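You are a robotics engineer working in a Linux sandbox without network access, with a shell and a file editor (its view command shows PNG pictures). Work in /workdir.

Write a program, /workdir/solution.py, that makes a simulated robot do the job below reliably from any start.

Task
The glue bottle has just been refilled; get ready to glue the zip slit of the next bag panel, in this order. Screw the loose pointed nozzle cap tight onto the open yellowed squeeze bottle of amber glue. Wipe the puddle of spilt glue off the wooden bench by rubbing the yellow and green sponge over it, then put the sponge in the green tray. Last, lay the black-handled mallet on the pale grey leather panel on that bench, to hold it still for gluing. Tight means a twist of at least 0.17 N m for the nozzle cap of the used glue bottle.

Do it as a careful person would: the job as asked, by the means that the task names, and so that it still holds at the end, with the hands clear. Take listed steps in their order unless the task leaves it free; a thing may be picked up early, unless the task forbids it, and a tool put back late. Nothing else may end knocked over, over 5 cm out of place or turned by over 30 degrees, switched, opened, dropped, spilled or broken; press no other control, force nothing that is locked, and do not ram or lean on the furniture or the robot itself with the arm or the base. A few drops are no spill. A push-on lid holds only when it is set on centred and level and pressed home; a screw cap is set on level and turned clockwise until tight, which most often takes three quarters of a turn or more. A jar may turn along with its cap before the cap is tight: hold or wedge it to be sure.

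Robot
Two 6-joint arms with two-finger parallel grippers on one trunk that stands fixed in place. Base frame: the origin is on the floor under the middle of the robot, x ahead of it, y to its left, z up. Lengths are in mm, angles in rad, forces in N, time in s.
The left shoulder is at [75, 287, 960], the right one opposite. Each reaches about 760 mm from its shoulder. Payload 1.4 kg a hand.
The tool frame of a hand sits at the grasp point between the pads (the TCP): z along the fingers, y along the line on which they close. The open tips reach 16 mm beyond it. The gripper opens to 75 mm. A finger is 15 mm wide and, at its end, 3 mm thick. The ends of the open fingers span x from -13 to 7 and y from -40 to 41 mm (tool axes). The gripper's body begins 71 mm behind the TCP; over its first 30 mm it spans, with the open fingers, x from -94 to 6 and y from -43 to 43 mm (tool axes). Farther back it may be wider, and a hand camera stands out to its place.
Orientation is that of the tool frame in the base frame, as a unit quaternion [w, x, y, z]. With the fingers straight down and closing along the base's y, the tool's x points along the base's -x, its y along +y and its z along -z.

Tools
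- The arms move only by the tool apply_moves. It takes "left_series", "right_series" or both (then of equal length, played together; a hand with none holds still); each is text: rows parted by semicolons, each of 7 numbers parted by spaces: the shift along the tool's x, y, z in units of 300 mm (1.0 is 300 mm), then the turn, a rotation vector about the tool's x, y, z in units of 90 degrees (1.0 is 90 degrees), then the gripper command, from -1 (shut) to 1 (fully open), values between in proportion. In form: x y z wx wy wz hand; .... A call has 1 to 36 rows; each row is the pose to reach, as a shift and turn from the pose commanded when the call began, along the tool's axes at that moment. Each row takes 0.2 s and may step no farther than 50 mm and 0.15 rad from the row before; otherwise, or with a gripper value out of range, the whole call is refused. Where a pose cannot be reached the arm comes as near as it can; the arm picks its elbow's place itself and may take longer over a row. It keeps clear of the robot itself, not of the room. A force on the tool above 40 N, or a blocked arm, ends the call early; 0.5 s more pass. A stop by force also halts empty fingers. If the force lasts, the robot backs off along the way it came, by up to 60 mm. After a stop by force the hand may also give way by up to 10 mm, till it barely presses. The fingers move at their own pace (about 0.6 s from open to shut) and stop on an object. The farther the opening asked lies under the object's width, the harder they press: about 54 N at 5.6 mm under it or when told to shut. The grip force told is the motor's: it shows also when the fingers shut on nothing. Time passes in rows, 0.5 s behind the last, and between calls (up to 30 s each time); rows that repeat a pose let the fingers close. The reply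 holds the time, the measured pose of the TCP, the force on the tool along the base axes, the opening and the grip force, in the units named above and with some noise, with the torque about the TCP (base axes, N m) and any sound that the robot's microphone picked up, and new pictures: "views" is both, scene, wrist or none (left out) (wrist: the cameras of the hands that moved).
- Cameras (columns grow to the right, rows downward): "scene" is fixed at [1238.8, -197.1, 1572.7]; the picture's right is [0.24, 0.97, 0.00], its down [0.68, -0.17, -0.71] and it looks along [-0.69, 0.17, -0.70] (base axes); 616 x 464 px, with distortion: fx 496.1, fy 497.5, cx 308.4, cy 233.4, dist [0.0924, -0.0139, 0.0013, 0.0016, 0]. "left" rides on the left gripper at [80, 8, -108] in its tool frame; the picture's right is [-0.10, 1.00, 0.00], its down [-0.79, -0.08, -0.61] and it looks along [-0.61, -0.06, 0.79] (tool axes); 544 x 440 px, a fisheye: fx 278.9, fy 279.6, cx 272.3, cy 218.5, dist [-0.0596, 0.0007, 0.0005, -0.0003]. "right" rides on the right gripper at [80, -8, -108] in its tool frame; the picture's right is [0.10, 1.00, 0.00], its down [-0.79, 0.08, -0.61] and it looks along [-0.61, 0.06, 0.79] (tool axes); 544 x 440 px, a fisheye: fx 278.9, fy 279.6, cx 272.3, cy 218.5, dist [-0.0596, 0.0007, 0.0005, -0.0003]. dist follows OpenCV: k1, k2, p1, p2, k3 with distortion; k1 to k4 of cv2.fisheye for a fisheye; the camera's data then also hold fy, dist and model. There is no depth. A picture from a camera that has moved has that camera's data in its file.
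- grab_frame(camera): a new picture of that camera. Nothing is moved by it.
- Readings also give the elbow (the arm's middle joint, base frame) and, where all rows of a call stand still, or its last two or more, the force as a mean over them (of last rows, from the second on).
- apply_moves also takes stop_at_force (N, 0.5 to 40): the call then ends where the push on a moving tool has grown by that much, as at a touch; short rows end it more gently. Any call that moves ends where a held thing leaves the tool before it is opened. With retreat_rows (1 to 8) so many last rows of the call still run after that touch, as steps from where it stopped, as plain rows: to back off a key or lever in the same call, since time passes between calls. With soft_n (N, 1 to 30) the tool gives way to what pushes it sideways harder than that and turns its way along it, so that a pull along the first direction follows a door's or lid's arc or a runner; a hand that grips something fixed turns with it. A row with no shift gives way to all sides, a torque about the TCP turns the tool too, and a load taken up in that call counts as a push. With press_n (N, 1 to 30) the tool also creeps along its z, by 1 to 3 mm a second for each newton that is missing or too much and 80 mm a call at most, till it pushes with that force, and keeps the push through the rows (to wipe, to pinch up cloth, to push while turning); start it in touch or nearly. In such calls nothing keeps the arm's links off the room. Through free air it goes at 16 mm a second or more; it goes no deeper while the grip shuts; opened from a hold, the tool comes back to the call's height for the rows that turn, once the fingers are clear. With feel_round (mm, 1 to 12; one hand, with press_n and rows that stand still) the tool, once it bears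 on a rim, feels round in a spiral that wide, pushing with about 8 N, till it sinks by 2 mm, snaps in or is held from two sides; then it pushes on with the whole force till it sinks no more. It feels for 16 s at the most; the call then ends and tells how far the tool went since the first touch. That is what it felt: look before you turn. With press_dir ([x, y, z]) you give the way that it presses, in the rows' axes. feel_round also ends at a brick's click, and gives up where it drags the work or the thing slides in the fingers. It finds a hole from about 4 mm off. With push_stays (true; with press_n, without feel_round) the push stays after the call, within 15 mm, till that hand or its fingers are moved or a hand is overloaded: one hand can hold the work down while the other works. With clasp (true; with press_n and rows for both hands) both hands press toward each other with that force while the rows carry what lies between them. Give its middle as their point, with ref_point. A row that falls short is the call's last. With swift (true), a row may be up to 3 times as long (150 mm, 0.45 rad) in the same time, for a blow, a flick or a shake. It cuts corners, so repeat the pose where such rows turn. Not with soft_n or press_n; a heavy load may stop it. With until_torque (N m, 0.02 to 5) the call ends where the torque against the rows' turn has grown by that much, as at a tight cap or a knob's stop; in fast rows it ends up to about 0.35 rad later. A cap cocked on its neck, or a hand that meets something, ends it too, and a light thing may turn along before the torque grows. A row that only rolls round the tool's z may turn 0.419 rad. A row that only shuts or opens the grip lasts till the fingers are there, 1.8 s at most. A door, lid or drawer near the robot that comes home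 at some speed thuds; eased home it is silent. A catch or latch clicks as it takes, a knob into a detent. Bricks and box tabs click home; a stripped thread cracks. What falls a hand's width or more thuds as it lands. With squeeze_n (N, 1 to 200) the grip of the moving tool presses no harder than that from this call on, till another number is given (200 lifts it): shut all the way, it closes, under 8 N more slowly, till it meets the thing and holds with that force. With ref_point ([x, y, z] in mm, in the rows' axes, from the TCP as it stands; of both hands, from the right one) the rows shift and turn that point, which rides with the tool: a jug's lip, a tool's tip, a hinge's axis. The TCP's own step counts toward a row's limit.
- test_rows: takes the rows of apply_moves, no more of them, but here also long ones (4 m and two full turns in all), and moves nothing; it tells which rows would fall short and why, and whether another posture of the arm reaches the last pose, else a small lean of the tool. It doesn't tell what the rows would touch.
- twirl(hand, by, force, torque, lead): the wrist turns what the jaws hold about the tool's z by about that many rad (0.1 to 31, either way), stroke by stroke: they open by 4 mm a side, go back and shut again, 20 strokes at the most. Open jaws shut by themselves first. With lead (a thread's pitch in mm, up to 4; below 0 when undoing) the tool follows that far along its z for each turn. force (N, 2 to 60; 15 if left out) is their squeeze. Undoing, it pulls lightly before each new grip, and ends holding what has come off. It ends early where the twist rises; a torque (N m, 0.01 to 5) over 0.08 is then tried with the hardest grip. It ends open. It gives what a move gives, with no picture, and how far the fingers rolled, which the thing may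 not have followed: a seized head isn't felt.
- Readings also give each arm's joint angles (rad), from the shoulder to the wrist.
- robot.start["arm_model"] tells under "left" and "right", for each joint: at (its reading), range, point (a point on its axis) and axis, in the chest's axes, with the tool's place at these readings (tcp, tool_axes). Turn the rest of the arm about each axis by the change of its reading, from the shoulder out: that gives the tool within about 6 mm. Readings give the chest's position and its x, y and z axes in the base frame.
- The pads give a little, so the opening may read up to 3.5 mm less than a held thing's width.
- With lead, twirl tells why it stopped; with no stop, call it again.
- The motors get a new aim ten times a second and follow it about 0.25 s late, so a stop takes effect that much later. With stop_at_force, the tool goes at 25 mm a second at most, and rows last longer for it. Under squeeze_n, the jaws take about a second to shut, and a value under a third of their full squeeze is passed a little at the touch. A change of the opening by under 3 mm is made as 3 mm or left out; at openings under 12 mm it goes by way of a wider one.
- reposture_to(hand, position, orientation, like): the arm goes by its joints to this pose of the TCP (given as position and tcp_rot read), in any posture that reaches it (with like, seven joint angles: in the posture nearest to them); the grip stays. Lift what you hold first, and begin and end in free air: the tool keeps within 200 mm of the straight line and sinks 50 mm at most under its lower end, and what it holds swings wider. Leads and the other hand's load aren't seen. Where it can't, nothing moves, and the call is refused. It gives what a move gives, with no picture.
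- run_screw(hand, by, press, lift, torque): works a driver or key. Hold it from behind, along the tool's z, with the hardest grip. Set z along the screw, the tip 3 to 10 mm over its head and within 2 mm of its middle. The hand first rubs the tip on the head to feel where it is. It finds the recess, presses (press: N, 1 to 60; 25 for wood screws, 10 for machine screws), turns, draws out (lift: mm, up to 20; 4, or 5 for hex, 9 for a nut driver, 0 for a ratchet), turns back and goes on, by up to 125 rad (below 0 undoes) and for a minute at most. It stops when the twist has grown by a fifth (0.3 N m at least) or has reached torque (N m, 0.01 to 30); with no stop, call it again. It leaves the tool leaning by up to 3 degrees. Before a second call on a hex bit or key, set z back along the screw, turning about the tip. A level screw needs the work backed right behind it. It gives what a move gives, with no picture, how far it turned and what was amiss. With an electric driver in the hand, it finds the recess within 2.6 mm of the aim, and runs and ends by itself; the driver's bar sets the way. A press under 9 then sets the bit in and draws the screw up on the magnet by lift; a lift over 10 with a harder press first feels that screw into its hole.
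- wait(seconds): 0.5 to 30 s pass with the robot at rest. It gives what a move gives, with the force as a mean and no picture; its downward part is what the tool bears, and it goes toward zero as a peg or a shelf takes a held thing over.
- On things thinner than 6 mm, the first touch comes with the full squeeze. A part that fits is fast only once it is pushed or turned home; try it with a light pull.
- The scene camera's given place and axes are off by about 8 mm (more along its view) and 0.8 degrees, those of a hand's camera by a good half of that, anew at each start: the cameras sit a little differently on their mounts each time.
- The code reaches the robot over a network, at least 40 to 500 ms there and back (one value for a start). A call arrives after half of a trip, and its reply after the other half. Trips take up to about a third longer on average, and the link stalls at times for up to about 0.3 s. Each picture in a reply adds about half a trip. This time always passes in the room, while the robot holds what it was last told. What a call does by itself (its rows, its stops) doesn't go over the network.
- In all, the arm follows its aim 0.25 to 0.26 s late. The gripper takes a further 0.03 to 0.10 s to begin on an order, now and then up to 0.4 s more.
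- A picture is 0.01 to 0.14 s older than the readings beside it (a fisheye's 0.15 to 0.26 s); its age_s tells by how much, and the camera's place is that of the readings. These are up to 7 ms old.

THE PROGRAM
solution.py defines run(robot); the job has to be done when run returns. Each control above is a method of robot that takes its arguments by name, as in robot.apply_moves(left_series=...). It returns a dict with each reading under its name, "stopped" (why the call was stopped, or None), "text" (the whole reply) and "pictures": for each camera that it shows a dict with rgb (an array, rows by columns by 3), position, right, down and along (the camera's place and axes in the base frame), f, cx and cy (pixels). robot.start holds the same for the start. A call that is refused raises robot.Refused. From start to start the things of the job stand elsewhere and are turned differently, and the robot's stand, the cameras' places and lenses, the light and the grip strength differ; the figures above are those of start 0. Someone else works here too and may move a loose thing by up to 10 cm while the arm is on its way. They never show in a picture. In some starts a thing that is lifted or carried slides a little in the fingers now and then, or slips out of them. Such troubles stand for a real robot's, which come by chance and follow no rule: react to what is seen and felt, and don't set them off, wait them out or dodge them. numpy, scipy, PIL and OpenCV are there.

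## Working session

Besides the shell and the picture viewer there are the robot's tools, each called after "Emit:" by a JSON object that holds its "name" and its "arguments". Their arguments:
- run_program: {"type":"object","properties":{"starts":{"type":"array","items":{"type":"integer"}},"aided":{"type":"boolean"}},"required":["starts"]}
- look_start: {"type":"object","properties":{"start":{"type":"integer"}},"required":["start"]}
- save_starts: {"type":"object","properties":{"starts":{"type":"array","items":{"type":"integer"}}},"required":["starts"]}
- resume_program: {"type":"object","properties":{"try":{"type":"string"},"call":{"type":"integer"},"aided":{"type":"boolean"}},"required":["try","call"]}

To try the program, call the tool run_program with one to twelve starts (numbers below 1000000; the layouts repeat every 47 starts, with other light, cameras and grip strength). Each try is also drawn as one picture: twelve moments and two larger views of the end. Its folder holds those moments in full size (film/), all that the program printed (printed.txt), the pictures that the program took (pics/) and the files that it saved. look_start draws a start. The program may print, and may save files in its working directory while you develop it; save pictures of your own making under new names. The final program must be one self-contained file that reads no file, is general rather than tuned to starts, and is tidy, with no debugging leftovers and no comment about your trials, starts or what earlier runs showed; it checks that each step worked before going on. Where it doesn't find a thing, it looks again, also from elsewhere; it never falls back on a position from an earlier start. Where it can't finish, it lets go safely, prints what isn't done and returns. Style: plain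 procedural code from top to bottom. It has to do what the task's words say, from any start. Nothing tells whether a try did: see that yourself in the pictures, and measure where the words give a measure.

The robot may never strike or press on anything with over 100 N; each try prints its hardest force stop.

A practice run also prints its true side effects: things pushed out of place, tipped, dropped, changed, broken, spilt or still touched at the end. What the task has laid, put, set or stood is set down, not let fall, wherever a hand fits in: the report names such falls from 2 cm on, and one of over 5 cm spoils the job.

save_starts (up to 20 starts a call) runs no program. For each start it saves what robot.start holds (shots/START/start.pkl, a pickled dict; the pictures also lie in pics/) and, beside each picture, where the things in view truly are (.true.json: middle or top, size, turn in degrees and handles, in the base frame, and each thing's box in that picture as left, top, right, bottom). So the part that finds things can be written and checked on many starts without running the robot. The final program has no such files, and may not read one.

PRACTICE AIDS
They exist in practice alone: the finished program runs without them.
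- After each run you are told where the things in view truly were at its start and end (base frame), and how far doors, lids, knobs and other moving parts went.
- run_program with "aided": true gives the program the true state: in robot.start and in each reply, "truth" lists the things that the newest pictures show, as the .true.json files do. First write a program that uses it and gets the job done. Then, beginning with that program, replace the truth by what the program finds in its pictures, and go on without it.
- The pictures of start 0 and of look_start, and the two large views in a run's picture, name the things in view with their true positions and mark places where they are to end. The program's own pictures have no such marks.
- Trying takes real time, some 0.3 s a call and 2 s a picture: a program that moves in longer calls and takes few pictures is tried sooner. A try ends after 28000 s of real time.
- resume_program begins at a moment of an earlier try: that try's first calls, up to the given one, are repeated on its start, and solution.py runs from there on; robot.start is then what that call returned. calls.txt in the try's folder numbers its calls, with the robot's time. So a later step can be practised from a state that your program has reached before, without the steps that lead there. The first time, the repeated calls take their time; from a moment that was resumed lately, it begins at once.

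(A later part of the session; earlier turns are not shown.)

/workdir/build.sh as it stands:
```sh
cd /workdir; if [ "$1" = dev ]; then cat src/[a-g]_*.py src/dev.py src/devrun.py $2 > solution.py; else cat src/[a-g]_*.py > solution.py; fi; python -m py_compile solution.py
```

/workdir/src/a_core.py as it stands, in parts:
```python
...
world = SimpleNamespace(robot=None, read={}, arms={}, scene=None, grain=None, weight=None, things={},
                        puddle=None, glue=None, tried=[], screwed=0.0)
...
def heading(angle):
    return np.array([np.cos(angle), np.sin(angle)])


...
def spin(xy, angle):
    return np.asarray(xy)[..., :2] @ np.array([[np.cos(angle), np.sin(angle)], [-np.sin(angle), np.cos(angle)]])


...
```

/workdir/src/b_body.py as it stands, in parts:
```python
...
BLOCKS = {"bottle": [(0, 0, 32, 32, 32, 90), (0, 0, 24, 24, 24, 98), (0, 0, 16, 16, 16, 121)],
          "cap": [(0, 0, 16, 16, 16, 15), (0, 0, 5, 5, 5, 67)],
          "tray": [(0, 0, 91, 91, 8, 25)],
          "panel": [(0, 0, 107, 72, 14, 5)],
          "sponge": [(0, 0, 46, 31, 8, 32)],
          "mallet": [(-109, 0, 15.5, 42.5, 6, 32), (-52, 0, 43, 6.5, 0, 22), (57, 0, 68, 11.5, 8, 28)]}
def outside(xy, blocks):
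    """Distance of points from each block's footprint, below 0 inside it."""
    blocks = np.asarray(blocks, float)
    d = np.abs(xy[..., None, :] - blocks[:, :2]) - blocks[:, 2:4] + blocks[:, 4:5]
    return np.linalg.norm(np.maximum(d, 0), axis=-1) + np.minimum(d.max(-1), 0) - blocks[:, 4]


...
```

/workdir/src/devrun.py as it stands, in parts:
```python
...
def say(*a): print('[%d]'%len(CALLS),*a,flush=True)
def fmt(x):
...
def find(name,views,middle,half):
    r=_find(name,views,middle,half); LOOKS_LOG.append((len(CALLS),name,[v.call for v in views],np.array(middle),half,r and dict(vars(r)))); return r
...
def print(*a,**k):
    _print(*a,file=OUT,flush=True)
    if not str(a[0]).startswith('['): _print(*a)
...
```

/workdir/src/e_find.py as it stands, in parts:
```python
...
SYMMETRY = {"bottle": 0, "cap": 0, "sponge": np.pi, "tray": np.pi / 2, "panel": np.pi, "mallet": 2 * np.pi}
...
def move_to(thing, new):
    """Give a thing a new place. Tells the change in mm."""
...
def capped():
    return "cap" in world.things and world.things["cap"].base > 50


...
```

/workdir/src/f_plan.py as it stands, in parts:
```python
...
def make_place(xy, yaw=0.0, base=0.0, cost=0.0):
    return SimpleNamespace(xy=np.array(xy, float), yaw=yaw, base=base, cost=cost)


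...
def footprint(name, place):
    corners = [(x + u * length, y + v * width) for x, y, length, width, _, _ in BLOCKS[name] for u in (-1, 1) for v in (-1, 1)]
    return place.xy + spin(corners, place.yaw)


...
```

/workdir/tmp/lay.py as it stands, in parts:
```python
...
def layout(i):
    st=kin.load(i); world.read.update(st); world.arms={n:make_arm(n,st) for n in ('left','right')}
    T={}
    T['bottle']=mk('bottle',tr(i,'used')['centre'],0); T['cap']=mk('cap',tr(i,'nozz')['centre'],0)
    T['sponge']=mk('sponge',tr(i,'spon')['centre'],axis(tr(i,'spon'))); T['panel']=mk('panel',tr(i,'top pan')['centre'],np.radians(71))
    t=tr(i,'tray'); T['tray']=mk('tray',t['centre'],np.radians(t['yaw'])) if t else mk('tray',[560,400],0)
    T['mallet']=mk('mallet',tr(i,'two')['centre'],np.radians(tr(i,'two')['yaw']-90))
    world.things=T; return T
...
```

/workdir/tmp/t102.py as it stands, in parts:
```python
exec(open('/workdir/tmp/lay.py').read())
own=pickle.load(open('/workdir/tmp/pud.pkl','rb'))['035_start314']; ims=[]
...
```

```bash
cd /workdir; for f in runs/03[3-9]*/out.txt runs/04*/out.txt; do grep "check_on" $f | sed -E 's/\[view[^]]*\]//' | awk -v f=$f '{for(i=1;i<=NF;i++) if($i=="->"){ if($(i+1)+0>9) print f, $0; break}}'; done | cut -c1-230
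```

```text
runs/033_start375/out.txt [263] check_on panel  -> 9.42 pan=0.91 bot!0.22/0.39 tra=0.74 | pan:0.91/1.00 bot:0.42/0.72 now P([695.4 -16.1] 73 b0 s0.89 f1.00 v0.97) true  
runs/034_start306/out.txt [65] check_on bottle  -> 10.07 bot=0.32/0.70 tra=0.59 pan=0.85 spo=0.81 mal=0.61/0.66 | bot:0.37/0.70 now P([ 335.8 -167.7] 0 b0 s0.33 f0.75 v0.94) true  
```

```bash
cd /workdir; ls shots | tr '\n' ' '; ls shots/0 shots/0/pics; cat tmp/lay.py | head -30; ls runs/045_start390; head -c 1500 runs/045_start390/out.txt
```

```text
0 1 10 11 12 13 14 15 16 17 18 19 2 20 21 22 23 24 25 26 27 28 29 3 30 31 32 33 34 35 36 37 38 39 4 40 41 42 43 44 45 46 47 48 49 5 50 51 52 53 54 55 56 57 58 59 6 7 8 9 shots/0:
pics
start.pkl

shots/0/pics:
000_left.json
000_left.png
000_left.true.json
000_right.json
000_right.png
000_right.true.json
000_scene.json
000_scene.png
000_scene.true.json
exec(open('/workdir/tmp/off.py').read())
import time
sys.path.insert(0,'/workdir/tmp'); import kin
def tr(i,n):
    for k in (i,i+47):
        if k>59: break
        for c in ('scene','left','right'):
            for t in kin.truth(k,c):
                if t['name'].startswith(n) and 'centre' in t: return t
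def axis(t):
    c=np.array(t['corners'])[:,:2]; return direction(max([c[1]-c[0],c[2]-c[1]],key=np.linalg.norm))
def mk(n,xy,yaw): return SimpleNamespace(name=n,xy=np.array(xy[:2],float),yaw=yaw,base=0.0)
def layout(i):
    st=kin.load(i); world.read.update(st); world.arms={n:make_arm(n,st) for n in ('left','right')}
    T={}
    T['bottle']=mk('bottle',tr(i,'used')['centre'],0); T['cap']=mk('cap',tr(i,'nozz')['centre'],0)
    T['sponge']=mk('sponge',tr(i,'spon')['centre'],axis(tr(i,'spon'))); T['panel']=mk('panel',tr(i,'top pan')['centre'],np.radians(71))
    t=tr(i,'tray'); T['tray']=mk('tray',t['centre'],np.radians(t['yaw'])) if t else mk('tray',[560,400],0)
    T['mallet']=mk('mallet',tr(i,'two')['centre'],np.radians(tr(i,'two')['yaw']-90))
    world.things=T; return T
def park():
    for a in world.arms.values():
        x,y,yaw,lean=LOOKOUTS[a.name][-1]; q=joints_for(a,at([x,y],235),hand_axes(np.radians(yaw),np.radians(lean)))
        j=np.zeros(7); j[JOINTS]=q; world.read[a.name+'_joint angles']=j
world.weight=(MAP_XY[...,0]>330)*1.0
calls.txt
film
film.png
log.pkl
out.txt
pics
printed.txt
solution.py
[0] route left [400.  80. 235.] lift 0.00
[2] route left [500. 220. 235.] lift 0.00
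[4] route left [380. 380. 235.] lift 0.00
[6] route left [380. 380. 232.] lift 0.00
[8] route left [380. 380. 232.] lift 0.00
[10] route right [ 400. -100.  235.] lift 0.00
[12] route right [ 520. -220.  235.] lift 0.00
[14] route right [ 400. -440.  235.] lift 0.00
[16] take_stock  -> None bottleP([445.4 -61.5] 0 b0 s0.43 f0.71 v0.95) true 
 capP([ 420.1 -274.6] 0 b0 s0.87 f0.71 v0.97) true 
 trayP([582.2 405.3] 47 b0 s0.78 f1.00 v0.98) true 
 panelP([636.2  42. ] 69 b0 s0.90 f1.00 v0.97) true 
 spongeP([418.  181.3] 107 b0 s0.87 f1.00 v0.96) true 
 malletP([ 600.8 -235.9] 140 b0 s0.57 f0.70 v0.94) true 
arr1887 5.7s
[16] cap_stroke  -> [14, 2.30, 3.67]  
[17] route right [ 415. -275.   89.] lift 0.07
[19]    bias right [ 3.2 -2.3  0.9  0.   0.  -0.7] 371
[20] check_on [cap] [view(right,True), view(scene,True)] -> 0.19 cap=0.89/0.75 bot=0.39/0.71 tra=0.79 pan=0.90 spo=0.93 mal=0.49/0.75 | cap:0.89/0.76 now P([ 420.3 -274.6] 0 b0 s0.87 f0.71 v0.97) true  
[22] lower right G(cap p[-5. -0. 19.] z[ 0.24  0.02 -0.97] c0.0) P([ 420.3 -274.6] 0 b0 s0.87 f0.71 v0.97) [55, 42] -> 41.70 tcp[ 414.3 -274.3   60.9] op46.0 F[-2.2, -0.4, 1.5]  
[23]    bias right [ 0.4  1.   0.2 -0.3 -0.  -0.2] 294
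[24] check_on [cap] [view(right,True), view(scene,True)] -> 0.27 cap=0.87/0.74 bot=0.40/0.72 tra=0.79 pan=0.89 spo=0.93 mal=0.50/0.74 | cap:0.87/0.74 now P([ 420.5 -274.4] 0 b0 s0.87 f0.71 v0.97) true  
[30] lowe
```

```bash
cd /workdir; cat > tmp/t104.py <<'EOF'
exec(open('/workdir/tmp/lay.py').read())
import glob,re
for f in sorted(glob.glob('/workdir/runs/03[3-8]*/out.txt')+glob.glob('/workdir/runs/04[4-9]*/out.txt')+glob.glob('/workdir/runs/05*/out.txt')):
    s=int(re.search(r'start(\d+)',f).group(1)); txt=open(f).read()
    i=txt.find('take_stock')
    if i<0: continue
    T=layout(s%47); A=[];B=[];N=[]
    for n in T:
        m=re.search(n+r'P\(\[\s*([-\d.]+)\s+([-\d.]+)',txt[i:i+900])
        if m: A.append([float(m.group(1)),float(m.group(2))]); B.append(T[n].xy); N.append(n)
    A=np.array(A);B=np.array(B); a=A-A.mean(0); b=B-B.mean(0)
    za=a@[1,1j]; zb=b@[1,1j]; k=(zb.conj()@za)/(zb.conj()@zb); e=np.abs(za-k*zb)
    print(f.split('/')[-2],len(N),'%.0f'%e.max(),N[e.argmax()],end=' | ')
EOF
python tmp/t104.py
```

```text
033_start297 6 6 panel | 033_start329 6 6 panel | 033_start343 6 14 tray | 033_start356 6 6 panel | 033_start367 6 12 sponge | 033_start375 6 6 panel | 034_start298 6 6 panel | 034_start299 6 20 tray | 034_start300 6 23 tray | 034_start301 6 6 panel | 034_start305 6 6 panel | 034_start306 6 138 cap | 035_start307 6 6 panel | 035_start308 6 5 panel | 035_start312 6 13 sponge | 035_start313 6 6 panel | 035_start314 6 6 panel | 035_start315 6 17 sponge | 038_start316 6 32 tray | 038_start317 6 12 sponge | 038_start318 6 5 panel | 038_start319 6 5 panel | 038_start321 6 6 panel | 038_start322 6 29 tray | 044_start299 6 20 tray | 044_start315 6 17 sponge | 044_start318 6 5 panel | 044_start319 6 5 panel | 044_start340 6 6 panel | 044_start343 6 14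 tray | 045_start323 6 6 panel | 045_start324 6 6 panel | 045_start325 6 6 panel | 045_start326 6 6 panel | 045_start327 6 6 panel | 045_start390 6 14 tray | 
```

```bash
cd /workdir; grep -A6 take_stock runs/034_start306/out.txt | head -8 | cut -c1-150; grep "check_on cap\|check_on \[cap" runs/034_start306/out.txt | cut -c1-250; python - <<'EOF'
exec(open('/workdir/tmp/lay.py').read())
for l in (306%47,315%47,312%47,316%47,322%47,300%47,299%47):
    T=layout(l); print(l,{n:t.xy.tolist() for n,t in T.items()})
EOF
grep -A6 take_stock runs/044_start315/out.txt | head -7 | cut -c1-150
```

```text
[12] take_stock  -> None bottleP([ 330.3 -169.3] 0 b0 s0.32 f0.71 v0.95) true 
 capP([ 330.3 -169.3] 0 b104) true 
 trayP([549.  222.8] 0 b0 s0.81 f1.00 v0.98) true 
 panelP([585.4 -46.8] 70 b0 s0.89 f1.00 v0.97) true 
 spongeP([356.8 183.8] 114 b0 s0.89 f1.00 v0.96) true 
 malletP([ 612.7 -468. ] 348 b0 s0.60 f0.76 v0.94) true 
arr1907 5.0s
--
[88] check_on cap [view(right,True), view(scene,True)] -> 0.53 cap=0.87/0.77 bot=0.36/0.85 tra=0.59 pan=0.90 spo=0.79 mal=0.66/0.80 | cap:0.87/0.77 now P([ 376.7 -368.5] 0 b0 s0.87 f0.72 v0.96) true  
[92] check_on cap [view(right,True), view(scene,True)] -> 0.31 cap=0.86/0.77 bot=0.37/0.85 tra=0.59 pan=0.90 spo=0.81 mal=0.66/0.80 | cap:0.86/0.77 now P([ 377.  -368.5] 0 b0 s0.87 f0.72 v0.96) true  
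24 {'bottle': [346.0, -158.0], 'cap': [390.0, -360.0], 'sponge': [359.0, 192.0], 'panel': [600.0, -36.0], 'tray': [554.0, 235.0], 'mallet': [628.0, -455.0]}
33 {'bottle': [395.0, -95.0], 'cap': [440.0, -310.0], 'sponge': [490.0, 174.0], 'panel': [650.0, 14.0], 'tray': [560.0, 400.0], 'mallet': [615.0, -320.0]}
30 {'bottle': [478.0, -188.0], 'cap': [390.0, -310.0], 'sponge': [437.0, 171.0], 'panel': [600.0, 14.0], 'tray': [560.0, 400.0], 'mallet': [567.0, -488.0]}
34 {'bottle': [508.0, -232.0], 'cap': [440.0, -310.0], 'sponge': [469.0, 155.0], 'panel': [650.0, 14.0], 'tray': [560.0, 400.0], 'mallet': [762.0, -366.0]}
40 {'bottle': [501.0, -171.0], 'cap': [490.0, -310.0], 'sponge': [486.0, 111.0], 'panel': [700.0, 14.0], 'tray': [560.0, 400.0], 'mallet': [731.0, -274.0]}
18 {'bottle': [405.0, -124.0], 'cap': [440.0, -310.0], 'sponge': [400.0, 129.0], 'panel': [650.0, 14.0], 'tray': [560.0, 400.0], 'mallet': [579.0, -247.0]}
17 {'bottle': [431.0, -133.0], 'cap': [390.0, -260.0], 'sponge': [416.0, 247.0], 'panel': [600.0, 64.0], 'tray': [560.0, 400.0], 'mallet': [613.0, -198.0]}
[12] take_stock  -> None bottleP([396.7 -98.4] 0 b0 s0.39 f0.73 v0.95) true 
 capP([ 438.2 -313. ] 0 b0 s0.84 f0.69 v0.97) true 
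 trayP([525.  392.3] 28 b0 s0.85 f1.00 v0.98) true 
 panelP([644.4   8.7] 70 b0 s0.90 f1.00 v0.97) true 
 spongeP([495.4 167.6] 2 b0 s0.91 f1.00 v0.96) true 
 malletP([ 612.8 -325.6] 265 b0 s0.49 f0.73 v0.94) true 
arr1889 5.1s
```

```bash
cd /workdir; cat > src/hook4.py <<'EOF'
RNG=None; SPOILT=set()
def spoil(name,tag):
    global RNG
    if (name,tag) in SPOILT: return
    SPOILT.add((name,tag))
    if RNG is None: RNG=np.random.default_rng(int(abs(world.robot.start['left_position'][0]*100+world.robot.start['pictures']['scene']['position'][0]*10)))
    t=world.things[name]
    for _ in range(300):
        pl=make_place(t.xy+RNG.uniform(60,100)*heading(RNG.uniform(0,7)),t.yaw+RNG.uniform(-.6,.6)*bool(SYMMETRY[name]))
        fp=footprint(name,pl); fp=np.vstack([fp,pl.xy]+[(a+b)/2 for a in fp for b in fp])
        if fp[:,0].min()<320: continue
        if name=='panel' and pl.xy[0]>700: continue
        if name in('bottle','cap','sponge') and pl.xy[0]>520: continue
        if name=='tray' and pl.xy[0]>620: continue
        if name in('bottle','cap','sponge') and cdist(fp,world.puddle).min()<10: continue
        if all(outside(spin(fp-o.xy,-o.yaw),BLOCKS[o.name]).min()>15 for o in world.things.values() if o is not t and not (o.name=='cap' and capped())): break
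    else:
        say('SPOIL none',name); return
    say('SPOIL',name,tag,fmt(t),'->',fmt(pl)); move_to(t,pl)
_take=take
def take(arm,name,choose): spoil(name,'take'); return _take(arm,name,choose)
_co=carry_over
def carry_over(arm,onto,*a): spoil(onto,'onto'); return _co(arm,onto,*a)
_hb=hold_bottle
def hold_bottle(arm,o): spoil('bottle','hold'); return _hb(arm,o)
EOF
sh build.sh dev src/hook4.py
```

```text
(no output)
```

Emit:
{"name": "run_program", "arguments": {"starts": [323,325,299,315,297,307]}}

```text
start 323: the program ran to its end; ended at 631 s after 340 calls; force stops 0; side effects: none; picture: runs/046_start323/film.png
truly, at the start (base frame, mm): used glue bottle middle [428.0, -223.0, 819.0], turned -77.0 degrees; sponge middle [372.0, 160.0, 776.0]; tray for finished tags top [447.0, 396.0, 763.0], turned 148.0 degrees; two-faced mallet middle [558.0, -410.0, 772.0], turned -30.0 degrees; top panel of the left pile middle [600.0, 14.0, 763.0], its own corners [[561.0, 129.0, 764.0], [499.0, -53.0, 762.0], [624.0, -96.0, 763.0], [686.0, 86.0, 762.0]], 100% lying open; nozzle cap of the used glue bottle middle [390.0, -310.0, 793.0], turned -90.0 degrees; glue brush middle [435.0, -726.0, 765.0], turned -87.0 degrees; tray for finished tags middle [447.0, 396.0, 772.0], turned 148.0 degrees; lid of the glue pot middle [460.0, -800.0, 818.0], turned -90.0 degrees; glue pot middle [460.0, -800.0, 791.0], turned -90.0 degrees
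truly, at the end (base frame, mm): used glue bottle middle [426.0, -226.0, 819.0], turned -80.0 degrees; sponge middle [445.0, 394.0, 780.0]; tray for finished tags top [447.0, 396.0, 763.0], turned 148.0 degrees; two-faced mallet middle [553.0, -16.0, 773.0], turned -27.0 degrees; top panel of the left pile middle [601.0, 15.0, 761.0], its own corners [[562.0, 130.0, 762.0], [500.0, -51.0, 761.0], [625.0, -94.0, 761.0], [688.0, 87.0, 761.0]], 100% lying open; tray for finished tags middle [447.0, 396.0, 772.0], turned 148.0 degrees; nozzle cap of the used glue bottle middle [426.0, -226.0, 898.0], turned -154.0 degrees; glue brush middle [435.0, -726.0, 765.0], turned -87.0 degrees; pencil middle [680.0, 410.0, 764.0], turned -80.0 degrees; lid of the glue pot middle [460.0, -800.0, 818.0], turned -90.0 degrees; blunt bone folder middle [720.0, -579.0, 763.0], turned -78.0 degrees; glue pot middle [460.0, -800.0, 791.0], turned -90.0 degrees; nozzle cap of the new glue bottle middle [600.0, -800.0, 898.0], turned -70.0 degrees; crepe rubber block middle [640.0, -720.0, 769.0], turned -70.0 degrees; pad of work tickets middle [730.0, 235.0, 763.0], turned -84.0 degrees; rubber stamp middle [770.0, 410.0, 799.0], turned -85.0 degrees
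truly, parts that move: drying fan speed dial turns from 0 (shut) to 120 (open) degrees: 0 at the start, 0 to 0 on the way, 0 at the end
the mallet cannot be brought to the panel; trying again
Done: cap tight, spill wiped, sponge in the tray, mallet on the panel.

start 325: the program ran to its end; ended at 583 s after 308 calls; force stops 0; side effects: none; picture: runs/046_start325/film.png
truly, at the start (base frame, mm): used glue bottle middle [437.0, -136.0, 819.0], turned -141.0 degrees; sponge middle [460.0, 174.0, 776.0]; tray for finished tags top [444.0, 449.0, 763.0], turned 156.0 degrees; two-faced mallet middle [633.0, -181.0, 772.0], turned 152.0 degrees; top panel of the left pile middle [650.0, 64.0, 763.0], its own corners [[611.0, 178.0, 764.0], [549.0, -3.0, 762.0], [674.0, -46.0, 763.0], [736.0, 136.0, 762.0]], 100% lying open; nozzle cap of the used glue bottle middle [440.0, -260.0, 793.0], turned -90.0 degrees; glue brush middle [485.0, -676.0, 765.0], turned -87.0 degrees; lid of the glue pot middle [510.0, -750.0, 818.0], turned -90.0 degrees; glue pot middle [510.0, -750.0, 791.0], turned -90.0 degrees
truly, at the end (base frame, mm): used glue bottle middle [436.0, -138.0, 819.0], turned -143.0 degrees; sponge middle [461.0, 442.0, 780.0]; tray for finished tags top [444.0, 449.0, 763.0], turned 156.0 degrees; two-faced mallet middle [637.0, 92.0, 773.0], turned 160.0 degrees; top panel of the left pile middle [653.0, 65.0, 761.0], its own corners [[615.0, 180.0, 761.0], [551.0, 0.0, 761.0], [675.0, -45.0, 761.0], [740.0, 136.0, 761.0]], 100% lying open; tray for finished tags middle [444.0, 449.0, 772.0], turned 156.0 degrees; glue brush middle [485.0, -676.0, 765.0], turned -87.0 degrees; nozzle cap of the used glue bottle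 middle [436.0, -138.0, 898.0], turned -151.0 degrees; lid of the glue pot middle [510.0, -750.0, 818.0], turned -90.0 degrees; glue pot middle [510.0, -750.0, 791.0], turned -90.0 degrees; nozzle cap of the new glue bottle middle [650.0, -750.0, 898.0], turned -70.0 degrees; pencil middle [730.0, 460.0, 764.0], turned -80.0 degrees; crepe rubber block middle [690.0, -670.0, 769.0], turned -70.0 degrees; steel star stamp middle [480.0, -819.0, 767.0], turned -90.0 degrees; new glue bottle middle [650.0, -750.0, 819.0], turned -70.0 degrees
truly, parts that move: drying fan vanes turns from 0 (shut) to 180 (open) degrees: 0 at the start, 0 to 0 on the way, 0 at the end
Done: cap tight, spill wiped, sponge in the tray, mallet on the panel.

start 299: the program ran to its end; ended at 630 s after 344 calls; force stops 0; side effects: none; picture: runs/046_start299/film.png
truly, at the start (base frame, mm): used glue bottle middle [431.0, -133.0, 819.0], turned -123.0 degrees; sponge middle [416.0, 247.0, 776.0]; tray for finished tags top [534.0, 437.0, 763.0], turned 16.0 degrees; two-faced mallet middle [613.0, -198.0, 772.0], turned 160.0 degrees; top panel of the left pile middle [600.0, 64.0, 763.0], its own corners [[561.0, 179.0, 764.0], [499.0, -3.0, 762.0], [624.0, -46.0, 763.0], [686.0, 136.0, 762.0]], 100% lying open; nozzle cap of the used glue bottle middle [390.0, -260.0, 793.0], turned -90.0 degrees; glue brush middle [435.0, -676.0, 765.0], turned -87.0 degrees; lid of the glue pot middle [460.0, -750.0, 818.0], turned -90.0 degrees; glue pot middle [460.0, -750.0, 791.0], turned -90.0 degrees; tray for finished tags middle [534.0, 437.0, 772.0], turned 16.0 degrees; steel star stamp middle [430.0, -819.0, 767.0], turned -90.0 degrees
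truly, at the end (base frame, mm): used glue bottle middle [433.0, -134.0, 819.0], turned -125.0 degrees; sponge middle [544.0, 438.0, 780.0]; tray for finished tags top [534.0, 437.0, 763.0], turned 16.0 degrees; two-faced mallet middle [591.0, 99.0, 773.0], turned 160.0 degrees; top panel of the left pile middle [596.0, 67.0, 761.0], its own corners [[557.0, 182.0, 761.0], [495.0, 1.0, 761.0], [620.0, -42.0, 761.0], [682.0, 139.0, 761.0]], 100% lying open; tray for finished tags middle [534.0, 437.0, 772.0], turned 16.0 degrees; nozzle cap of the used glue bottle middle [433.0, -134.0, 898.0], turned -151.0 degrees; glue brush middle [435.0, -676.0, 765.0], turned -87.0 degrees; lid of the glue pot middle [460.0, -750.0, 818.0], turned -90.0 degrees; glue pot middle [460.0, -750.0, 791.0], turned -90.0 degrees; nozzle cap of the new glue bottle middle [600.0, -750.0, 898.0], turned -70.0 degrees; pencil middle [680.0, 460.0, 764.0], turned -80.0 degrees; blunt bone folder middle [720.0, -529.0, 763.0], turned -78.0 degrees; crepe rubber block middle [640.0, -670.0, 769.0], turned -70.0 degrees; new glue bottle middle [600.0, -750.0, 819.0], turned -70.0 degrees; pad of work tickets middle [730.0, 285.0, 763.0], turned -84.0 degrees
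truly, parts that move: drying fan speed dial turns from 0 (shut) to 120 (open) degrees: 0 at the start, 0 to 0 on the way, 0 at the end; drying fan vanes turns from 0 (shut) to 180 (open) degrees: 0 at the start, 0 to 0 on the way, 0 at the end
the mallet cannot be brought to the panel; trying again
Done: cap tight, spill wiped, sponge in the tray, mallet on the panel.

start 315: the program ran to its end; ended at 584 s after 286 calls; force stops 0; side effects: none; picture: runs/046_start315/film.png
truly, at the start (base frame, mm): used glue bottle middle [395.0, -95.0, 819.0], turned 97.0 degrees; sponge middle [490.0, 174.0, 776.0]; tray for finished tags top [520.0, 402.0, 763.0], turned 29.0 degrees; two-faced mallet middle [615.0, -320.0, 772.0], turned -5.0 degrees; top panel of the left pile middle [650.0, 14.0, 763.0], its own corners [[611.0, 128.0, 764.0], [549.0, -53.0, 762.0], [674.0, -96.0, 763.0], [736.0, 86.0, 762.0]], 100% lying open; nozzle cap of the used glue bottle middle [440.0, -310.0, 793.0], turned -90.0 degrees
truly, at the end (base frame, mm): used glue bottle middle [392.0, -94.0, 819.0], turned 95.0 degrees; sponge middle [522.0, 401.0, 780.0]; tray for finished tags top [520.0, 402.0, 763.0], turned 29.0 degrees; two-faced mallet middle [608.0, -15.0, 773.0], turned -27.0 degrees; top panel of the left pile middle [652.0, 16.0, 761.0], its own corners [[611.0, 131.0, 762.0], [551.0, -51.0, 761.0], [677.0, -93.0, 761.0], [737.0, 89.0, 761.0]], 100% lying open; tray for finished tags middle [520.0, 402.0, 772.0], turned 29.0 degrees; nozzle cap of the used glue bottle middle [392.0, -94.0, 898.0], turned -134.0 degrees; glue brush middle [485.0, -726.0, 765.0], turned -87.0 degrees; lid of the glue pot middle [510.0, -800.0, 818.0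], turned -90.0 degrees; pencil middle [730.0, 410.0, 764.0], turned -80.0 degrees; glue pot middle [510.0, -800.0, 791.0], turned -90.0 degrees; nozzle cap of the new glue bottle middle [650.0, -800.0, 898.0], turned -70.0 degrees
truly, parts that move: drying fan speed dial turns from 0 (shut) to 120 (open) degrees: 0 at the start, 0 to 0 on the way, 0 at the end
Done: cap tight, spill wiped, sponge in the tray, mallet on the panel.

start 297: the program ran to its end; ended at 688 s after 327 calls; force stops 0; side effects: none; picture: runs/046_start297/film.png
truly, at the start (base frame, mm): used glue bottle middle [396.0, -253.0, 819.0], turned 55.0 degrees; sponge middle [406.0, 107.0, 776.0]; tray for finished tags top [528.0, 293.0, 763.0], turned 77.0 degrees; two-faced mallet middle [680.0, -283.0, 772.0], turned -177.0 degrees; top panel of the left pile middle [650.0, -36.0, 761.0], its own corners [[611.0, 79.0, 762.0], [549.0, -103.0, 761.0], [674.0, -146.0, 761.0], [736.0, 36.0, 761.0]], 100% lying open; nozzle cap of the used glue bottle middle [440.0, -360.0, 793.0], turned -90.0 degrees; tray for finished tags middle [528.0, 293.0, 772.0], turned 77.0 degrees
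truly, at the end (base frame, mm): used glue bottle middle [397.0, -252.0, 819.0], turned 53.0 degrees; sponge middle [534.0, 289.0, 780.0]; tray for finished tags top [528.0, 293.0, 763.0], turned 77.0 degrees; two-faced mallet middle [641.0, -2.0, 773.0], turned 161.0 degrees; top panel of the left pile middle [652.0, -36.0, 761.0], its own corners [[612.0, 78.0, 761.0], [551.0, -104.0, 761.0], [677.0, -146.0, 761.0], [738.0, 36.0, 761.0]], 100% lying open; nozzle cap of the used glue bottle middle [397.0, -252.0, 898.0], turned -153.0 degrees; tray for finished tags middle [528.0, 293.0, 772.0], turned 77.0 degrees; glue brush middle [485.0, -776.0, 765.0], turned -87.0 degrees; pencil middle [730.0, 360.0, 764.0], turned -80.0 degrees
the right hand has no way to grasp the mallet; trying again
Done: cap tight, spill wiped, sponge in the tray, mallet on the panel.

start 307: the program ran to its end; ended at 606 s after 322 calls; force stops 0; side effects: none; picture: runs/046_start307/film.png
truly, at the start (base frame, mm): used glue bottle middle [450.0, -206.0, 819.0], turned -178.0 degrees; sponge middle [417.0, 178.0, 776.0]; tray for finished tags top [570.0, 383.0, 763.0], turned 155.0 degrees; two-faced mallet middle [767.0, -346.0, 772.0], turned 112.0 degrees; top panel of the left pile middle [650.0, 14.0, 763.0], its own corners [[611.0, 128.0, 764.0], [549.0, -53.0, 762.0], [674.0, -96.0, 763.0], [736.0, 86.0, 762.0]], 100% lying open; nozzle cap of the used glue bottle middle [440.0, -310.0, 793.0], turned -90.0 degrees; glue brush middle [485.0, -726.0, 765.0], turned -87.0 degrees; lid of the glue pot middle [510.0, -800.0, 818.0], turned -90.0 degrees
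truly, at the end (base frame, mm): used glue bottle middle [449.0, -209.0, 819.0], turned 180.0 degrees; sponge middle [571.0, 383.0, 780.0]; tray for finished tags top [570.0, 383.0, 763.0], turned 155.0 degrees; two-faced mallet middle [638.0, 50.0, 773.0], turned 161.0 degrees; top panel of the left pile middle [650.0, 14.0, 761.0], its own corners [[611.0, 129.0, 761.0], [549.0, -53.0, 761.0], [674.0, -96.0, 761.0], [736.0, 86.0, 761.0]], 100% lying open; nozzle cap of the used glue bottle middle [449.0, -209.0, 898.0], turned -153.0 degrees; tray for finished tags middle [570.0, 383.0, 772.0], turned 155.0 degrees; glue brush middle [485.0, -726.0, 765.0], turned -87.0 degrees; lid of the glue pot middle [510.0, -800.0, 818.0], turned -90.0 degrees; pencil middle [730.0, 410.0, 764.0], turned -80.0 degrees; glue pot middle [510.0, -800.0, 791.0], turned -90.0 degrees
truly, parts that move: drying fan vanes turns from 0 (shut) to 180 (open) degrees: 0 at the start, 0 to 0 on the way, 0 at the end; drying fan speed dial turns from 0 (shut) to 120 (open) degrees: 0 at the start, 0 to 0 on the way, 0 at the end
Done: cap tight, spill wiped, sponge in the tray, mallet on the panel.
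```

```bash
cd /workdir; for f in runs/046_*/out.txt; do echo == $f; grep "SPOIL\|check_on\|trying" $f | sed -E 's/\[view[^]]*\]//; s/ s0\.[0-9]+ f[0-9.]+ v[0-9.]+//g' | awk '/SPOIL|trying/{print; n=2; next} n>0{print; n--}' | cut -c1-190; done | head -130
```

```text
== runs/046_start297/out.txt
[12] SPOIL cap take P([ 436.2 -366.4] 0 b0) -> P([ 502.6 -310.8] 0 b0)
[16] check_on [cap]  -> 86.01 cap!-0.34/0.23 bot=0.39/0.61 tra=0.59 pan=0.86 spo=0.83 mal=0.64/0.77 | cap:0.90/0.67 now P([ 436.5 -365.8] 0 b0) true  
[20] check_on [cap]  -> 0.42 cap=0.89/0.76 bot=0.43/0.68 tra=0.56 pan=0.86 spo=0.83 mal=0.63/0.76 | cap:0.89/0.76 now P([ 436.7 -366.2] 0 b0) true  
[33] SPOIL bottle onto P([ 395.4 -258.4] 0 b0) -> P([ 410.5 -338.3] 0 b0)
[36] check_on [bottle]  -> 81.72 bot!-0.09/0.28 tra=0.58 pan=0.86 spo=0.83 mal=0.57/0.77 | bot:0.34/0.79 now P([ 394.7 -258.1] 0 b0) true  1.6s
[39] check_on [bottle]  -> 0.38 bot=0.36/0.76 tra=0.58 pan=0.88 spo=0.81 mal=0.65/0.77 | bot:0.38/0.76 now P([ 394.7 -258.5] 0 b0) true  1.6s
[56] SPOIL bottle hold P([ 394.8 -258.2] 0 b0) -> P([ 433.2 -185.9] 0 b0)
[60] check_on [bottle]  -> 82.43 bot!-0.09/0.30 tra=0.56 pan=0.87 spo=0.83 mal=0.61/0.74 | bot:0.37/0.72 now P([ 396.1 -259.6] 0 b0) true  
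[63] check_on [bottle]  -> 0.22 bot=0.35/0.71 tra=0.56 pan=0.86 spo=0.84 mal=0.61/0.75 | bot:0.35/0.72 now P([ 396.3 -259.4] 0 b0) true  
[160] SPOIL sponge take P([413.8 100.4] 12 b0) -> P([462.5  56.6] -19 b0)
[164] check_on [sponge]  -> 96.65 spo!-0.08 bot=0.36/0.71 tra=0.68 pan=0.87 mal=0.69/0.79 | spo:0.87/1.00 now P([415.5 100. ] 12 b0) true  
[168] check_on [sponge]  -> 0.00 spo=0.89 bot=0.35/0.74 tra=0.57 pan=0.84 mal=0.63/0.75 | spo:0.88/1.00 now P([415.5 100. ] 12 b0) true  
[254] SPOIL tray onto P([536.7 281.7] 76 b0) -> P([453.6 281.9] 100 b0)
[257] check_on [tray]  -> 117.81 tra!0.16 bot=0.36/0.74 pan=0.83 mal=0.67/0.77 | tra:0.73/1.00 now P([545.6 280. ] 76 b0) true  
[260] check_on [tray]  -> 0.00 tra=0.74 bot=0.36/0.74 pan=0.86 mal=0.66/0.77 | tra:0.75/1.00 now P([545.6 280. ] 76 b0) true  
[273] SPOIL mallet take P([ 676.3 -295. ] 92 b0) -> P([ 761.  -283.5] 107 b0)
the right hand has no way to grasp the mallet; trying again
[296] check_on [mallet]  -> 0.38 mal=0.56/0.70 bot=0.18/0.75 tra!0.46 pan=0.85 | mal:0.54/0.71 tra:0.63/1.00 now P([ 676.7 -295. ] 92 b0) true  2.3s
[300] check_on [mallet]  -> 0.76 mal=0.53/0.67 bot!0.07/0.76 tra!0.46 pan=0.85 | mal:0.52/0.67 tra:0.63/1.00 now P([ 676.2 -295. ] 92 b0) true  2.3s
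[308] SPOIL panel onto P([644.4 -45.6] 70 b0) -> P([683.6 -91.6] 87 b0)
[311] check_on [panel]  -> 76.55 pan!0.12 bot=0.29/0.73 tra!0.46 | pan:0.86/1.00 tra:0.62/1.00 now P([646.8 -46.6] 70 b0) true  
[314] check_on [panel]  -> 0.00 pan=0.88 bot=0.35/0.74 tra!0.44 | pan:0.86/1.00 tra:0.60/1.00 now P([646.8 -46.6] 70 b0) true  
== runs/046_start299/out.txt
[16] SPOIL cap take P([ 392.8 -266.1] 0 b0) -> P([ 443.4 -229.1] 0 b0)
[20] check_on [cap]  -> 62.38 cap!-0.34/0.22 bot=0.37/0.69 tra=0.78 pan=0.89 spo=0.92 mal=0.57/0.71 | cap:0.90/0.73 now P([ 392.9 -265.7] 0 b0) true  
[24] check_on [cap]  -> 0.35 cap=0.86/0.77 bot=0.37/0.70 tra=0.78 pan=0.85 spo=0.90 mal=0.58/0.74 | cap:0.86/0.77 now P([ 393.2 -265.7] 0 b0) true  
[37] SPOIL bottle onto P([ 434.9 -138.5] 0 b0) -> P([ 376.8 -121.3] 0 b0)
[40] check_on [bottle]  -> 61.10 bot!-0.13/0.36 tra=0.77 pan=0.91 spo=0.91 mal=0.64/0.78 | bot:0.56/0.68 now P([ 435.3 -139. ] 0 b0) true  
[43] check_on [bottle]  -> 0.28 bot=0.36/0.69 tra=0.78 pan=0.91 spo=0.91 mal=0.63/0.79 | bot:0.45/0.69 now P([ 435.2 -138.7] 0 b0) true  
[60] SPOIL bottle hold P([ 435.3 -138.8] 0 b0) -> P([494.2 -92.7] 0 b0)
[64] check_on [bottle]  -> 74.57 bot!0.03/0.25 tra=0.79 pan=0.91 spo=0.92 mal=0.49/0.70 | bot:0.37/0.74 now P([ 435.5 -138.7] 0 b0) true  
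[67] check_on [bottle]  -> 0.50 bot=0.35/0.72 tra=0.79 pan=0.91 spo=0.92 mal=0.47/0.68 | bot:0.35/0.72 now P([ 435.5 -139.2] 0 b0) true  
[163] SPOIL sponge take P([423.8 242.7] 25 b0) -> P([383.8 178.6] 38 b0)
[167] check_on [sponge]  -> 88.07 spo!-0.05 bot=0.37/0.77 tra=0.73 pan=0.91 mal=0.63/0.75 | spo:0.87/1.00 now P([423.1 242.3] 25 b0) true  
[171] check_on [sponge]  -> 0.00 spo=0.90 bot=0.38/0.77 tra=0.71 pan=0.91 mal=0.62/0.76 | spo:0.89/1.00 now P([423.1 242.3] 25 b0) true  
[245] SPOIL tray onto P([540.5 430.5] 15 b0) -> P([583.2 479.4] -6 b0)
[248] check_on [tray]  -> 77.96 tra!0.23 bot=0.38/0.76 pan=0.89 mal=0.64/0.78 | tra:0.77/1.00 now P([550.3 434.6] 15 b0) true  
[251] check_on [tray]  -> 0.00 tra=0.75 bot=0.37/0.77 pan=0.89 mal=0.64/0.78 | tra:0.79/1.00 now P([550.3 434.6] 15 b0) true  
[264] SPOIL mallet take P([ 616.  -206.7] 70 b0) -> P([ 556.7 -268.9] 72 b0)
[268] check_on [mallet]  -> 89.97 mal!0.05/0.31 bot=0.35/0.73 tra=0.79 pan=0.88 | mal:0.64/0.76 now P([ 616.9 -205.3] 70 b0) true  2.2s
[272] check_on [mallet]  -> 0.90 mal=0.66/0.75 bot=0.33/0.73 tra=0.78 pan=0.89 | mal:0.68/0.75 now P([ 616.5 -205.7] 69 b0) true  2.3s
[284] SPOIL panel onto P([598.8  59.8] 71 b0) -> P([659.3  46.1] 95 b0)
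the mallet cannot be brought to the panel; trying again
[316] check_on [mallet]  -> 1.72 mal=0.63/0.75 bot=0.33/0.73 tra=0.75 pan=0.88 | mal:0.68/0.76 now P([ 615.5 -205.5] 70 b0) true  2.3s
[320] check_on [mallet]  -> 0.26 mal=0.60/0.71 bot=0.33/0.69 tra=0.75 pan=0.88 | mal:0.63/0.70 now P([ 615.3 -205.5] 70 b0) true  2.4s
== runs/046_start307/out.txt
[16] SPOIL cap take P([ 446.1 -307.4] 0 b0) -> P([ 499.7 -380.2] 0 b0)
[20] check_on [cap]  -> 90.51 cap!-0.34/0.17 bot=0.36/0.78 tra=0.93 pan=0.89 spo=0.93 mal=0.49/0.82 | cap:0.87/0.74 now P([ 446.2 -307.2] 0 b0) true  
[24] check_on [cap]  -> 0.32 cap=0.86/0.77 bot=0.37/0.72 tra=0.93 pan=0.89 spo=0.93 mal=0.52/0.83 | cap:0.86/0.77 now P([ 446.2 -306.9] 0 b0) true  
[37] SPOIL bottle onto P([ 456.2 -202.3] 0 b0) -> P([ 362.9 -213.2] 0 b0)
[40] check_on [bottle]  -> 93.87 bot!0.04/0.34 tra=0.89 pan=0.90 spo=0.92 mal=0.54/0.84 | bot:0.46/0.69 now P([ 456.2 -202.4] 0 b0) true  1.8s
[43] check_on [bottle]  -> 0.41 bot=0.28/0.70 tra=0.89 pan=0.91 spo=0.93 mal=0.53/0.84 | bot:0.39/0.71 now P([ 455.8 -202.6] 0 b0) true  
[60] SPOIL bottle hold P([ 455.8 -202.6] 0 b0) -> P([ 380.  -172.4] 0 b0)
[64] check_on [bottle]  -> 83.23 bot!-0.05/0.28 tra=0.93 pan=0.89 spo=0.93 mal=0.50/0.76 | bot:0.35/0.73 now P([ 456.7 -204.6] 0 b0) true  
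[67] check_on [bottle]  -> 0.21 bot=0.36/0.73 tra=0.93 pan=0.90 spo=0.93 mal=0.49/0.79 | bot:0.37/0.72 now P([ 456.6 -204.8] 0 b0) true  
[172] SPOIL sponge take P([421.9 184.1] 59 b0) -> P([406.7 112.9] 33 b0)
[176] check_on [sponge]  -> 98.91 spo!-0.06 bot=0.36/0.76 tra=0.89 pan=0.90 mal=0.52/0.82 | spo:0.89/1.00 now P([421.5 183.4] 58 b0) true  
[180] check_on [sponge]  -> 0.00 spo=0.89 bot=0.35/0.76 tra=0.85 pan=0.90 mal=0.53/0.83 | spo:0.89/1.00 now P([421.5 183.4] 58 b0) true  
[264] SPOIL tray onto P([574.8 391. ] 65 b0) -> P([605.9 447.9] 50 b0)
[267] check_on [tray]  -> 79.09 tra!0.23 bot=0.36/0.77 pan=0.89 mal=0.53/0.84 | tra:0.84/1.00 now P([575.7 391.7] 65 b0) true  
[270] check_on [tray]  -> 0.00 tra=0.88 bot=0.37/0.75 pan=0.90 mal=0.53/0.84 | tra:0.85/1.00 now P([575.7 391.7] 65 b0) true  
[283] SPOIL mallet take P([ 774.8 -341.8] 23 b0) -> P([ 855.5 -336.6] 4 b0)
[287] check_on [mallet]  -> 101.49 mal!-0.01/0.28 bot=0.35/0.75 tra=0.94 pan=0.89 | mal:0.59/0.74 now P([ 774.7 -342.3] 24 b0) true  2.1s
[291] check_on [mallet]  -> 1.44 mal=0.43/0.72 bot=0.35/0.72 tra=0.92 pan=0.89 | mal:0.44/0.71 now P([ 774.2 -342.1] 23 b0) true  2.1s
[303] SPOIL panel onto P([649.1  21.8] 71 b0) -> P([699.9 -27.5] 61 b0)
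[306] check_on [panel]  -> 81.78 pan!0.07 bot=0.17/0.83 tra=0.94 | pan:0.89/1.00 now P([649.3  22.3] 71 b0) true  
[309] check_on [panel]  -> 0.00 pan=0.91 bot=0.20/0.76 tra=0.94 | pan:0.91/1.00 now P([649.3  22.3] 71 b0) true  
== runs/046_start315/out.txt
[12] SPOIL cap take P([ 438.6 -313.2] 0 b0) -> P([ 346.5 -347.3] 0 b0)
[16] check_on [cap]  -> 98.11 cap!-0.17/0.22 bot=0.38/0.77 tra=0.64 pan=0.90 spo=0.86 mal=0.47/0.75 | cap:0.80/0.72 now P([ 438.5 -313.2] 0 b0) true  
[20] check_on [cap]  -> 0.36 cap=0.88/0.77 bot=0.33/0.80 tra=0.64 pan=0.91 spo=0.93 mal=0.51/0.75 | cap:0.88/0.77 now P([ 438.9 -313. ] 0 b0) true  
[33] SPOIL bottle onto P([396.9 -98.6] 0 b0) -> P([ 356.7 -183. ] 0 b0)
[36] check_on [bottle]  -> 93.05 bot!0.03/0.35 tra=0.60 pan=0.91 spo=0.91 mal=0.53/0.78 | bot:0.37/0.75 now P([396.8 -99. ] 0 b0) true  1.7s
[39] check_on [bottle]  -> 0.63 bot=0.38/0.77 tra=0.61 pan=0.91 spo=0.91 mal=0.53/0.78 | bot:0.42/0.76 now P([396.3 -98.7] 0 b0) true  1.5s
[56] SPOIL bottle hold P([396.2 -98.7] 0 b0) -> P([ 378.5 -170.8] 0 b0)
[60] check_on [bottle]  -> 75.16 bot!-0.12/0.28 tra=0.64 pan=0.91 spo=0.93 mal=0.48/0.73 | bot:0.39/0.70 now P([396.9 -98. ] 0 b0) true  1.6s
[63] check_on [bottle]  -> 0.43 bot=0.40/0.70 tra=0.64 pan=0.91 spo=0.93 mal=0.49/0.73 | bot:0.40/0.70 now P([396.5 -98.2] 0 b0) true  1.6s
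[162] SPOIL sponge take P([495.3 167.4] 3 b0) -> P([465.4 233.5] -3 b0)
[166] check_on [sponge]  -> 78.19 spo!-0.17 bot=0.33/0.79 tra=0.64 pan=0.89 mal=0.51/0.75 | spo:0.86/1.00 now P([494.4 166.9] 2 b0) true  
[170] check_on [sponge]  -> 0.00 spo=0.92 bot=0.32/0.78 tra=0.70 pan=0.91 mal=0.52/0.74 | spo:0.90/1.00 now P([494.4 166.9] 2 b0) true  
[228] SPOIL tray onto P([524.9 392.1] 28 b0) -> P([548.2 312. ] 54 b0)
[231] check_on [tray]  -> 109.40 tra!0.15 bot=0.32/0.79 pan=0.91 mal=0.52/0.79 | tra:0.70/1.00 now P([527.6 391.9] 28 b0) true  
[234] check_on [tray]  -> 0.00 tra=0.79 bot=0.33/0.79 pan=0.91 mal=0.52/0.78 | tra:0.79/1.00 now P([527.6 391.9] 28 b0) true  
[247] SPOIL mallet take P([ 612.9 -325.5] 265 b0) -> P([ 665.8 -280.8] 277 b0)
[251] check_on [mallet]  -> 82.57 mal!-0.02/0.24 bot!0.06/0.00 tra=0.60 pan=0.91 | mal:0.56/0.71 now P([ 613.3 -325.7] 265 b0) true  2.0s
[255] check_on [mallet]  -> 1.34 mal=0.57/0.72 bot=0.34/0.73 tra=0.60 pan=0.90 | mal:0.59/0.73 now P([ 613.  -324.7] 265 b0) true  2.2s
[267] SPOIL panel onto P([644.4   8.7] 70 b0) -> P([572.2  59. ] 81 b0)
[270] check_on [panel]  -> 98.31 pan!0.01 bot=0.25/0.77 tra=0.54 | pan:0.89/1.00 now P([644.5   8.8] 71 b0) true  
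[273] check_on [panel]  -> 0.00 pan=0.90 bot=0.12/0.76 tra!0.48 | pan:0.90/1.00 tra:- now P([644.5   8.8] 71 b0) true  
== runs/046_start323/out.txt
[12] SPOIL cap take P([ 383.7 -306.4] 0 b0) -> P([ 460.3 -278.5] 0 b0)
[16] check_on [cap]  -> 81.03 cap!-0.33/0.27 bot=0.54/0.56 tra!0.49 pan=0.87 spo=0.81 mal=0.58/0.77 | cap:0.94/0.74 tra:0.64/1.00 now P([ 384.2 -306.2] 0 b0) true  
[20] check_on [cap]  -> 0.00 cap=0.87/0.76 bot=0.33/0.75 tra!0.49 pan=0.85 spo=0.81 mal=0.54/0.75 | cap:0.87/0.76 tra:0.64/1.00 now P([ 384.2 -306.2] 0 b0) true  
[33] SPOIL bottle onto P([ 421.1 -218.8] 0 b0) -> P([ 462.9 -148.1] 0 b0)
[37] check_on [bottle]  -> 81.98 bot!-0.01/0.25 tra!0.38 pan=0.89 spo!0.35 mal=0.66/0.81 | bot:0.45/0.66 now P([ 421.1 -218.7] 0 b0) true  
[40] check_on [bottle]  -> 0.29 bot=0.35/0.64 tra!0.45 pan=0.88 spo!0.00 mal=0.66/0.81 | bot:0.45/0.64 tra:0.56/1.00 now P([ 421.4 -218.8] 0 b0) true  1.7s
[57] SPOIL bottle hold P([ 421.4 -219. ] 0 b0) -> P([ 461.  -283.7] 0 b0)
[61] check_on [bottle]  -> 76.42 bot!0.00/0.25 tra!0.07 pan=0.83 spo!0.11 mal=0.57/0.74 | bot:0.46/0.67 tra:- now P([ 420.4 -219. ] 0 b0) true  1.9s
[64] check_on [bottle]  -> 1.26 bot=0.46/0.72 tra!0.49 pan=0.86 spo=0.79 mal=0.58/0.74 | bot:0.46/0.72 tra:0.65/1.00 now P([ 421.2 -220. ] 0 b0) true  2.0s
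[159] SPOIL sponge take P([360.5 166.7] 22 b0) -> P([429.6 171.3] 31 b0)
[163] check_on [sponge]  -> 76.73 spo!-0.04 bot=0.37/0.82 tra=0.53 pan=0.88 mal=0.66/0.81 | spo:0.90/1.00 now P([362.  168.3] 22 b0) true  
[167] check_on [sponge]  -> 0.00 spo=0.88 bot=0.37/0.83 tra=0.55 pan=0.84 mal=0.66/0.81 | spo:0.88/1.00 now P([362.  168.3] 22 b0) true  
[241] SPOIL tray onto P([431.8 404.8] 58 b0) -> P([482.5 447.7] 43 b0)
[244] check_on [tray]  -> 81.35 tra!0.20 bot=0.37/0.83 pan=0.84 mal=0.66/0.80 | tra:0.69/1.00 now P([432.9 405.2] 58 b0) true  
[247] check_on [tray]  -> 0.00 tra=0.77 bot=0.37/0.83 pan=0.84 mal=0.66/0.81 | tra:0.74/1.00 now P([432.9 405.2] 58 b0) true  
[260] SPOIL mallet take P([ 554.8 -405.2] 241 b0) -> P([ 464.4 -402.9] 230 b0)
[264] check_on [mallet]  -> 102.61 mal!-0.02/0.29 bot=0.41/0.70 tra!0.36 pan=0.83 | mal:0.52/0.73 tra:0.50/1.00 now P([ 556.  -403.7] 241 b0) true  2.1s
[268] check_on [mallet]  -> 0.38 mal=0.59/0.76 bot=0.43/0.73 tra!0.36 pan=0.82 | mal:0.57/0.78 tra:0.50/1.00 now P([ 556.  -403.5] 241 b0) true  2.1s
[280] SPOIL panel onto P([583.7  24.5] 72 b0) -> P([666.8  76.3] 65 b0)
the mallet cannot be brought to the panel; trying again
[312] check_on [mallet]  -> 1.84 mal=0.61/0.78 bot=0.43/0.73 tra!0.35 pan=0.83 | mal:0.59/0.79 tra:0.50/1.00 now P([ 555. -404.] 241 b0) true  2.0s
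[316] check_on [mallet]  -> 0.58 mal=0.58/0.73 bot=0.34/0.69 tra!0.37 pan=0.82 | mal:0.57/0.73 tra:0.52/1.00 now P([ 555.  -403.7] 241 b0) true  1.9s
== runs/046_start325/out.txt
[12] SPOIL cap take P([ 451.8 -244.5] 0 b0) -> P([ 513.5 -229.7] 0 b0)
[16] check_on [cap]  -> 63.76 cap!-0.34/0.25 bot=0.31/0.70 tra=0.64 pan=0.90 spo=0.90 mal=0.56/0.80 | cap:0.92/0.74 now P([ 451.5 -244.6] 0 b0) true  
[20] check_on [cap]  -> 0.31 cap=0.87/0.75 bot=0.37/0.76 tra=0.65 pan=0.88 spo=0.86 mal=0.56/0.76 | cap:0.87/0.75 now P([ 451.8 -244.6] 0 b0) true  
[33] SPOIL bottle onto P([ 443.9 -120.7] 0 b0) -> P([ 357.9 -146.3] 0 b0)
[36] check_on [bottle]  -> 90.16 bot!0.03/0.36 tra=0.61 pan=0.89 spo=0.89 mal=0.57/0.79 | bot:0.42/0.71 now P([ 444.4 -120.7] 0 b0) true  
[39] check_on [bottle]  -> 0.19 bot=0.32/0.71 tra=0.60 pan=0.90 spo=0.89 mal=0.57/0.79 | bot:0.47/0.70 now P([ 444.4 -120.9] 0 b0) true  
[56] SPOIL bottle hold P([ 443.9 -121. ] 0 b0) -> P([ 463.9 -181.2] 0 b0)
[60] check_on [bottle]  -> 62.71 bot!0.11/0.38 tra=0.62 pan=0.89 spo=0.90 mal=0.45/0.71 | bot:0.34/0.73 now P([ 444.5 -121.6] 0 b0) true  1.7s
[63] check_on [bottle]  -> 0.56 bot=0.33/0.73 tra=0.64 pan=0.90 spo=0.90 mal=0.47/0.71 | bot:0.33/0.73 now P([ 444.8 -122.1] 0 b0) true  
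[168] SPOIL sponge take P([456.8 189.8] 4 b0) -> P([411.6 260.1] -19 b0)
[172] check_on [sponge]  -> 107.54 spo!-0.11 bot=0.34/0.74 tra=0.72 pan=0.89 mal=0.56/0.78 | spo:0.84/1.00 now P([456.7 190.3] 5 b0) true  
[176] check_on [sponge]  -> 0.00 spo=0.90 bot=0.30/0.77 tra=0.67 pan=0.90 mal=0.47/0.75 | spo:0.87/1.00 now P([456.7 190.3] 5 b0) true  
[250] SPOIL tray onto P([429.4 463.9] 68 b0) -> P([511.3 519. ] 100 b0)
[253] check_on [tray]  -> 119.53 tra!0.08 bot=0.30/0.78 pan=0.88 mal=0.57/0.80 | tra:0.67/1.00 now P([447.6 458.6] 70 b0) true  
[256] check_on [tray]  -> 0.00 tra=0.64 bot=0.28/0.79 pan=0.89 mal=0.57/0.78 | tra:0.68/1.00 now P([447.6 458.6] 70 b0) true  
[269] SPOIL mallet take P([ 641.1 -158.7] 65 b0) -> P([693.8 -76.6] 59 b0)
```

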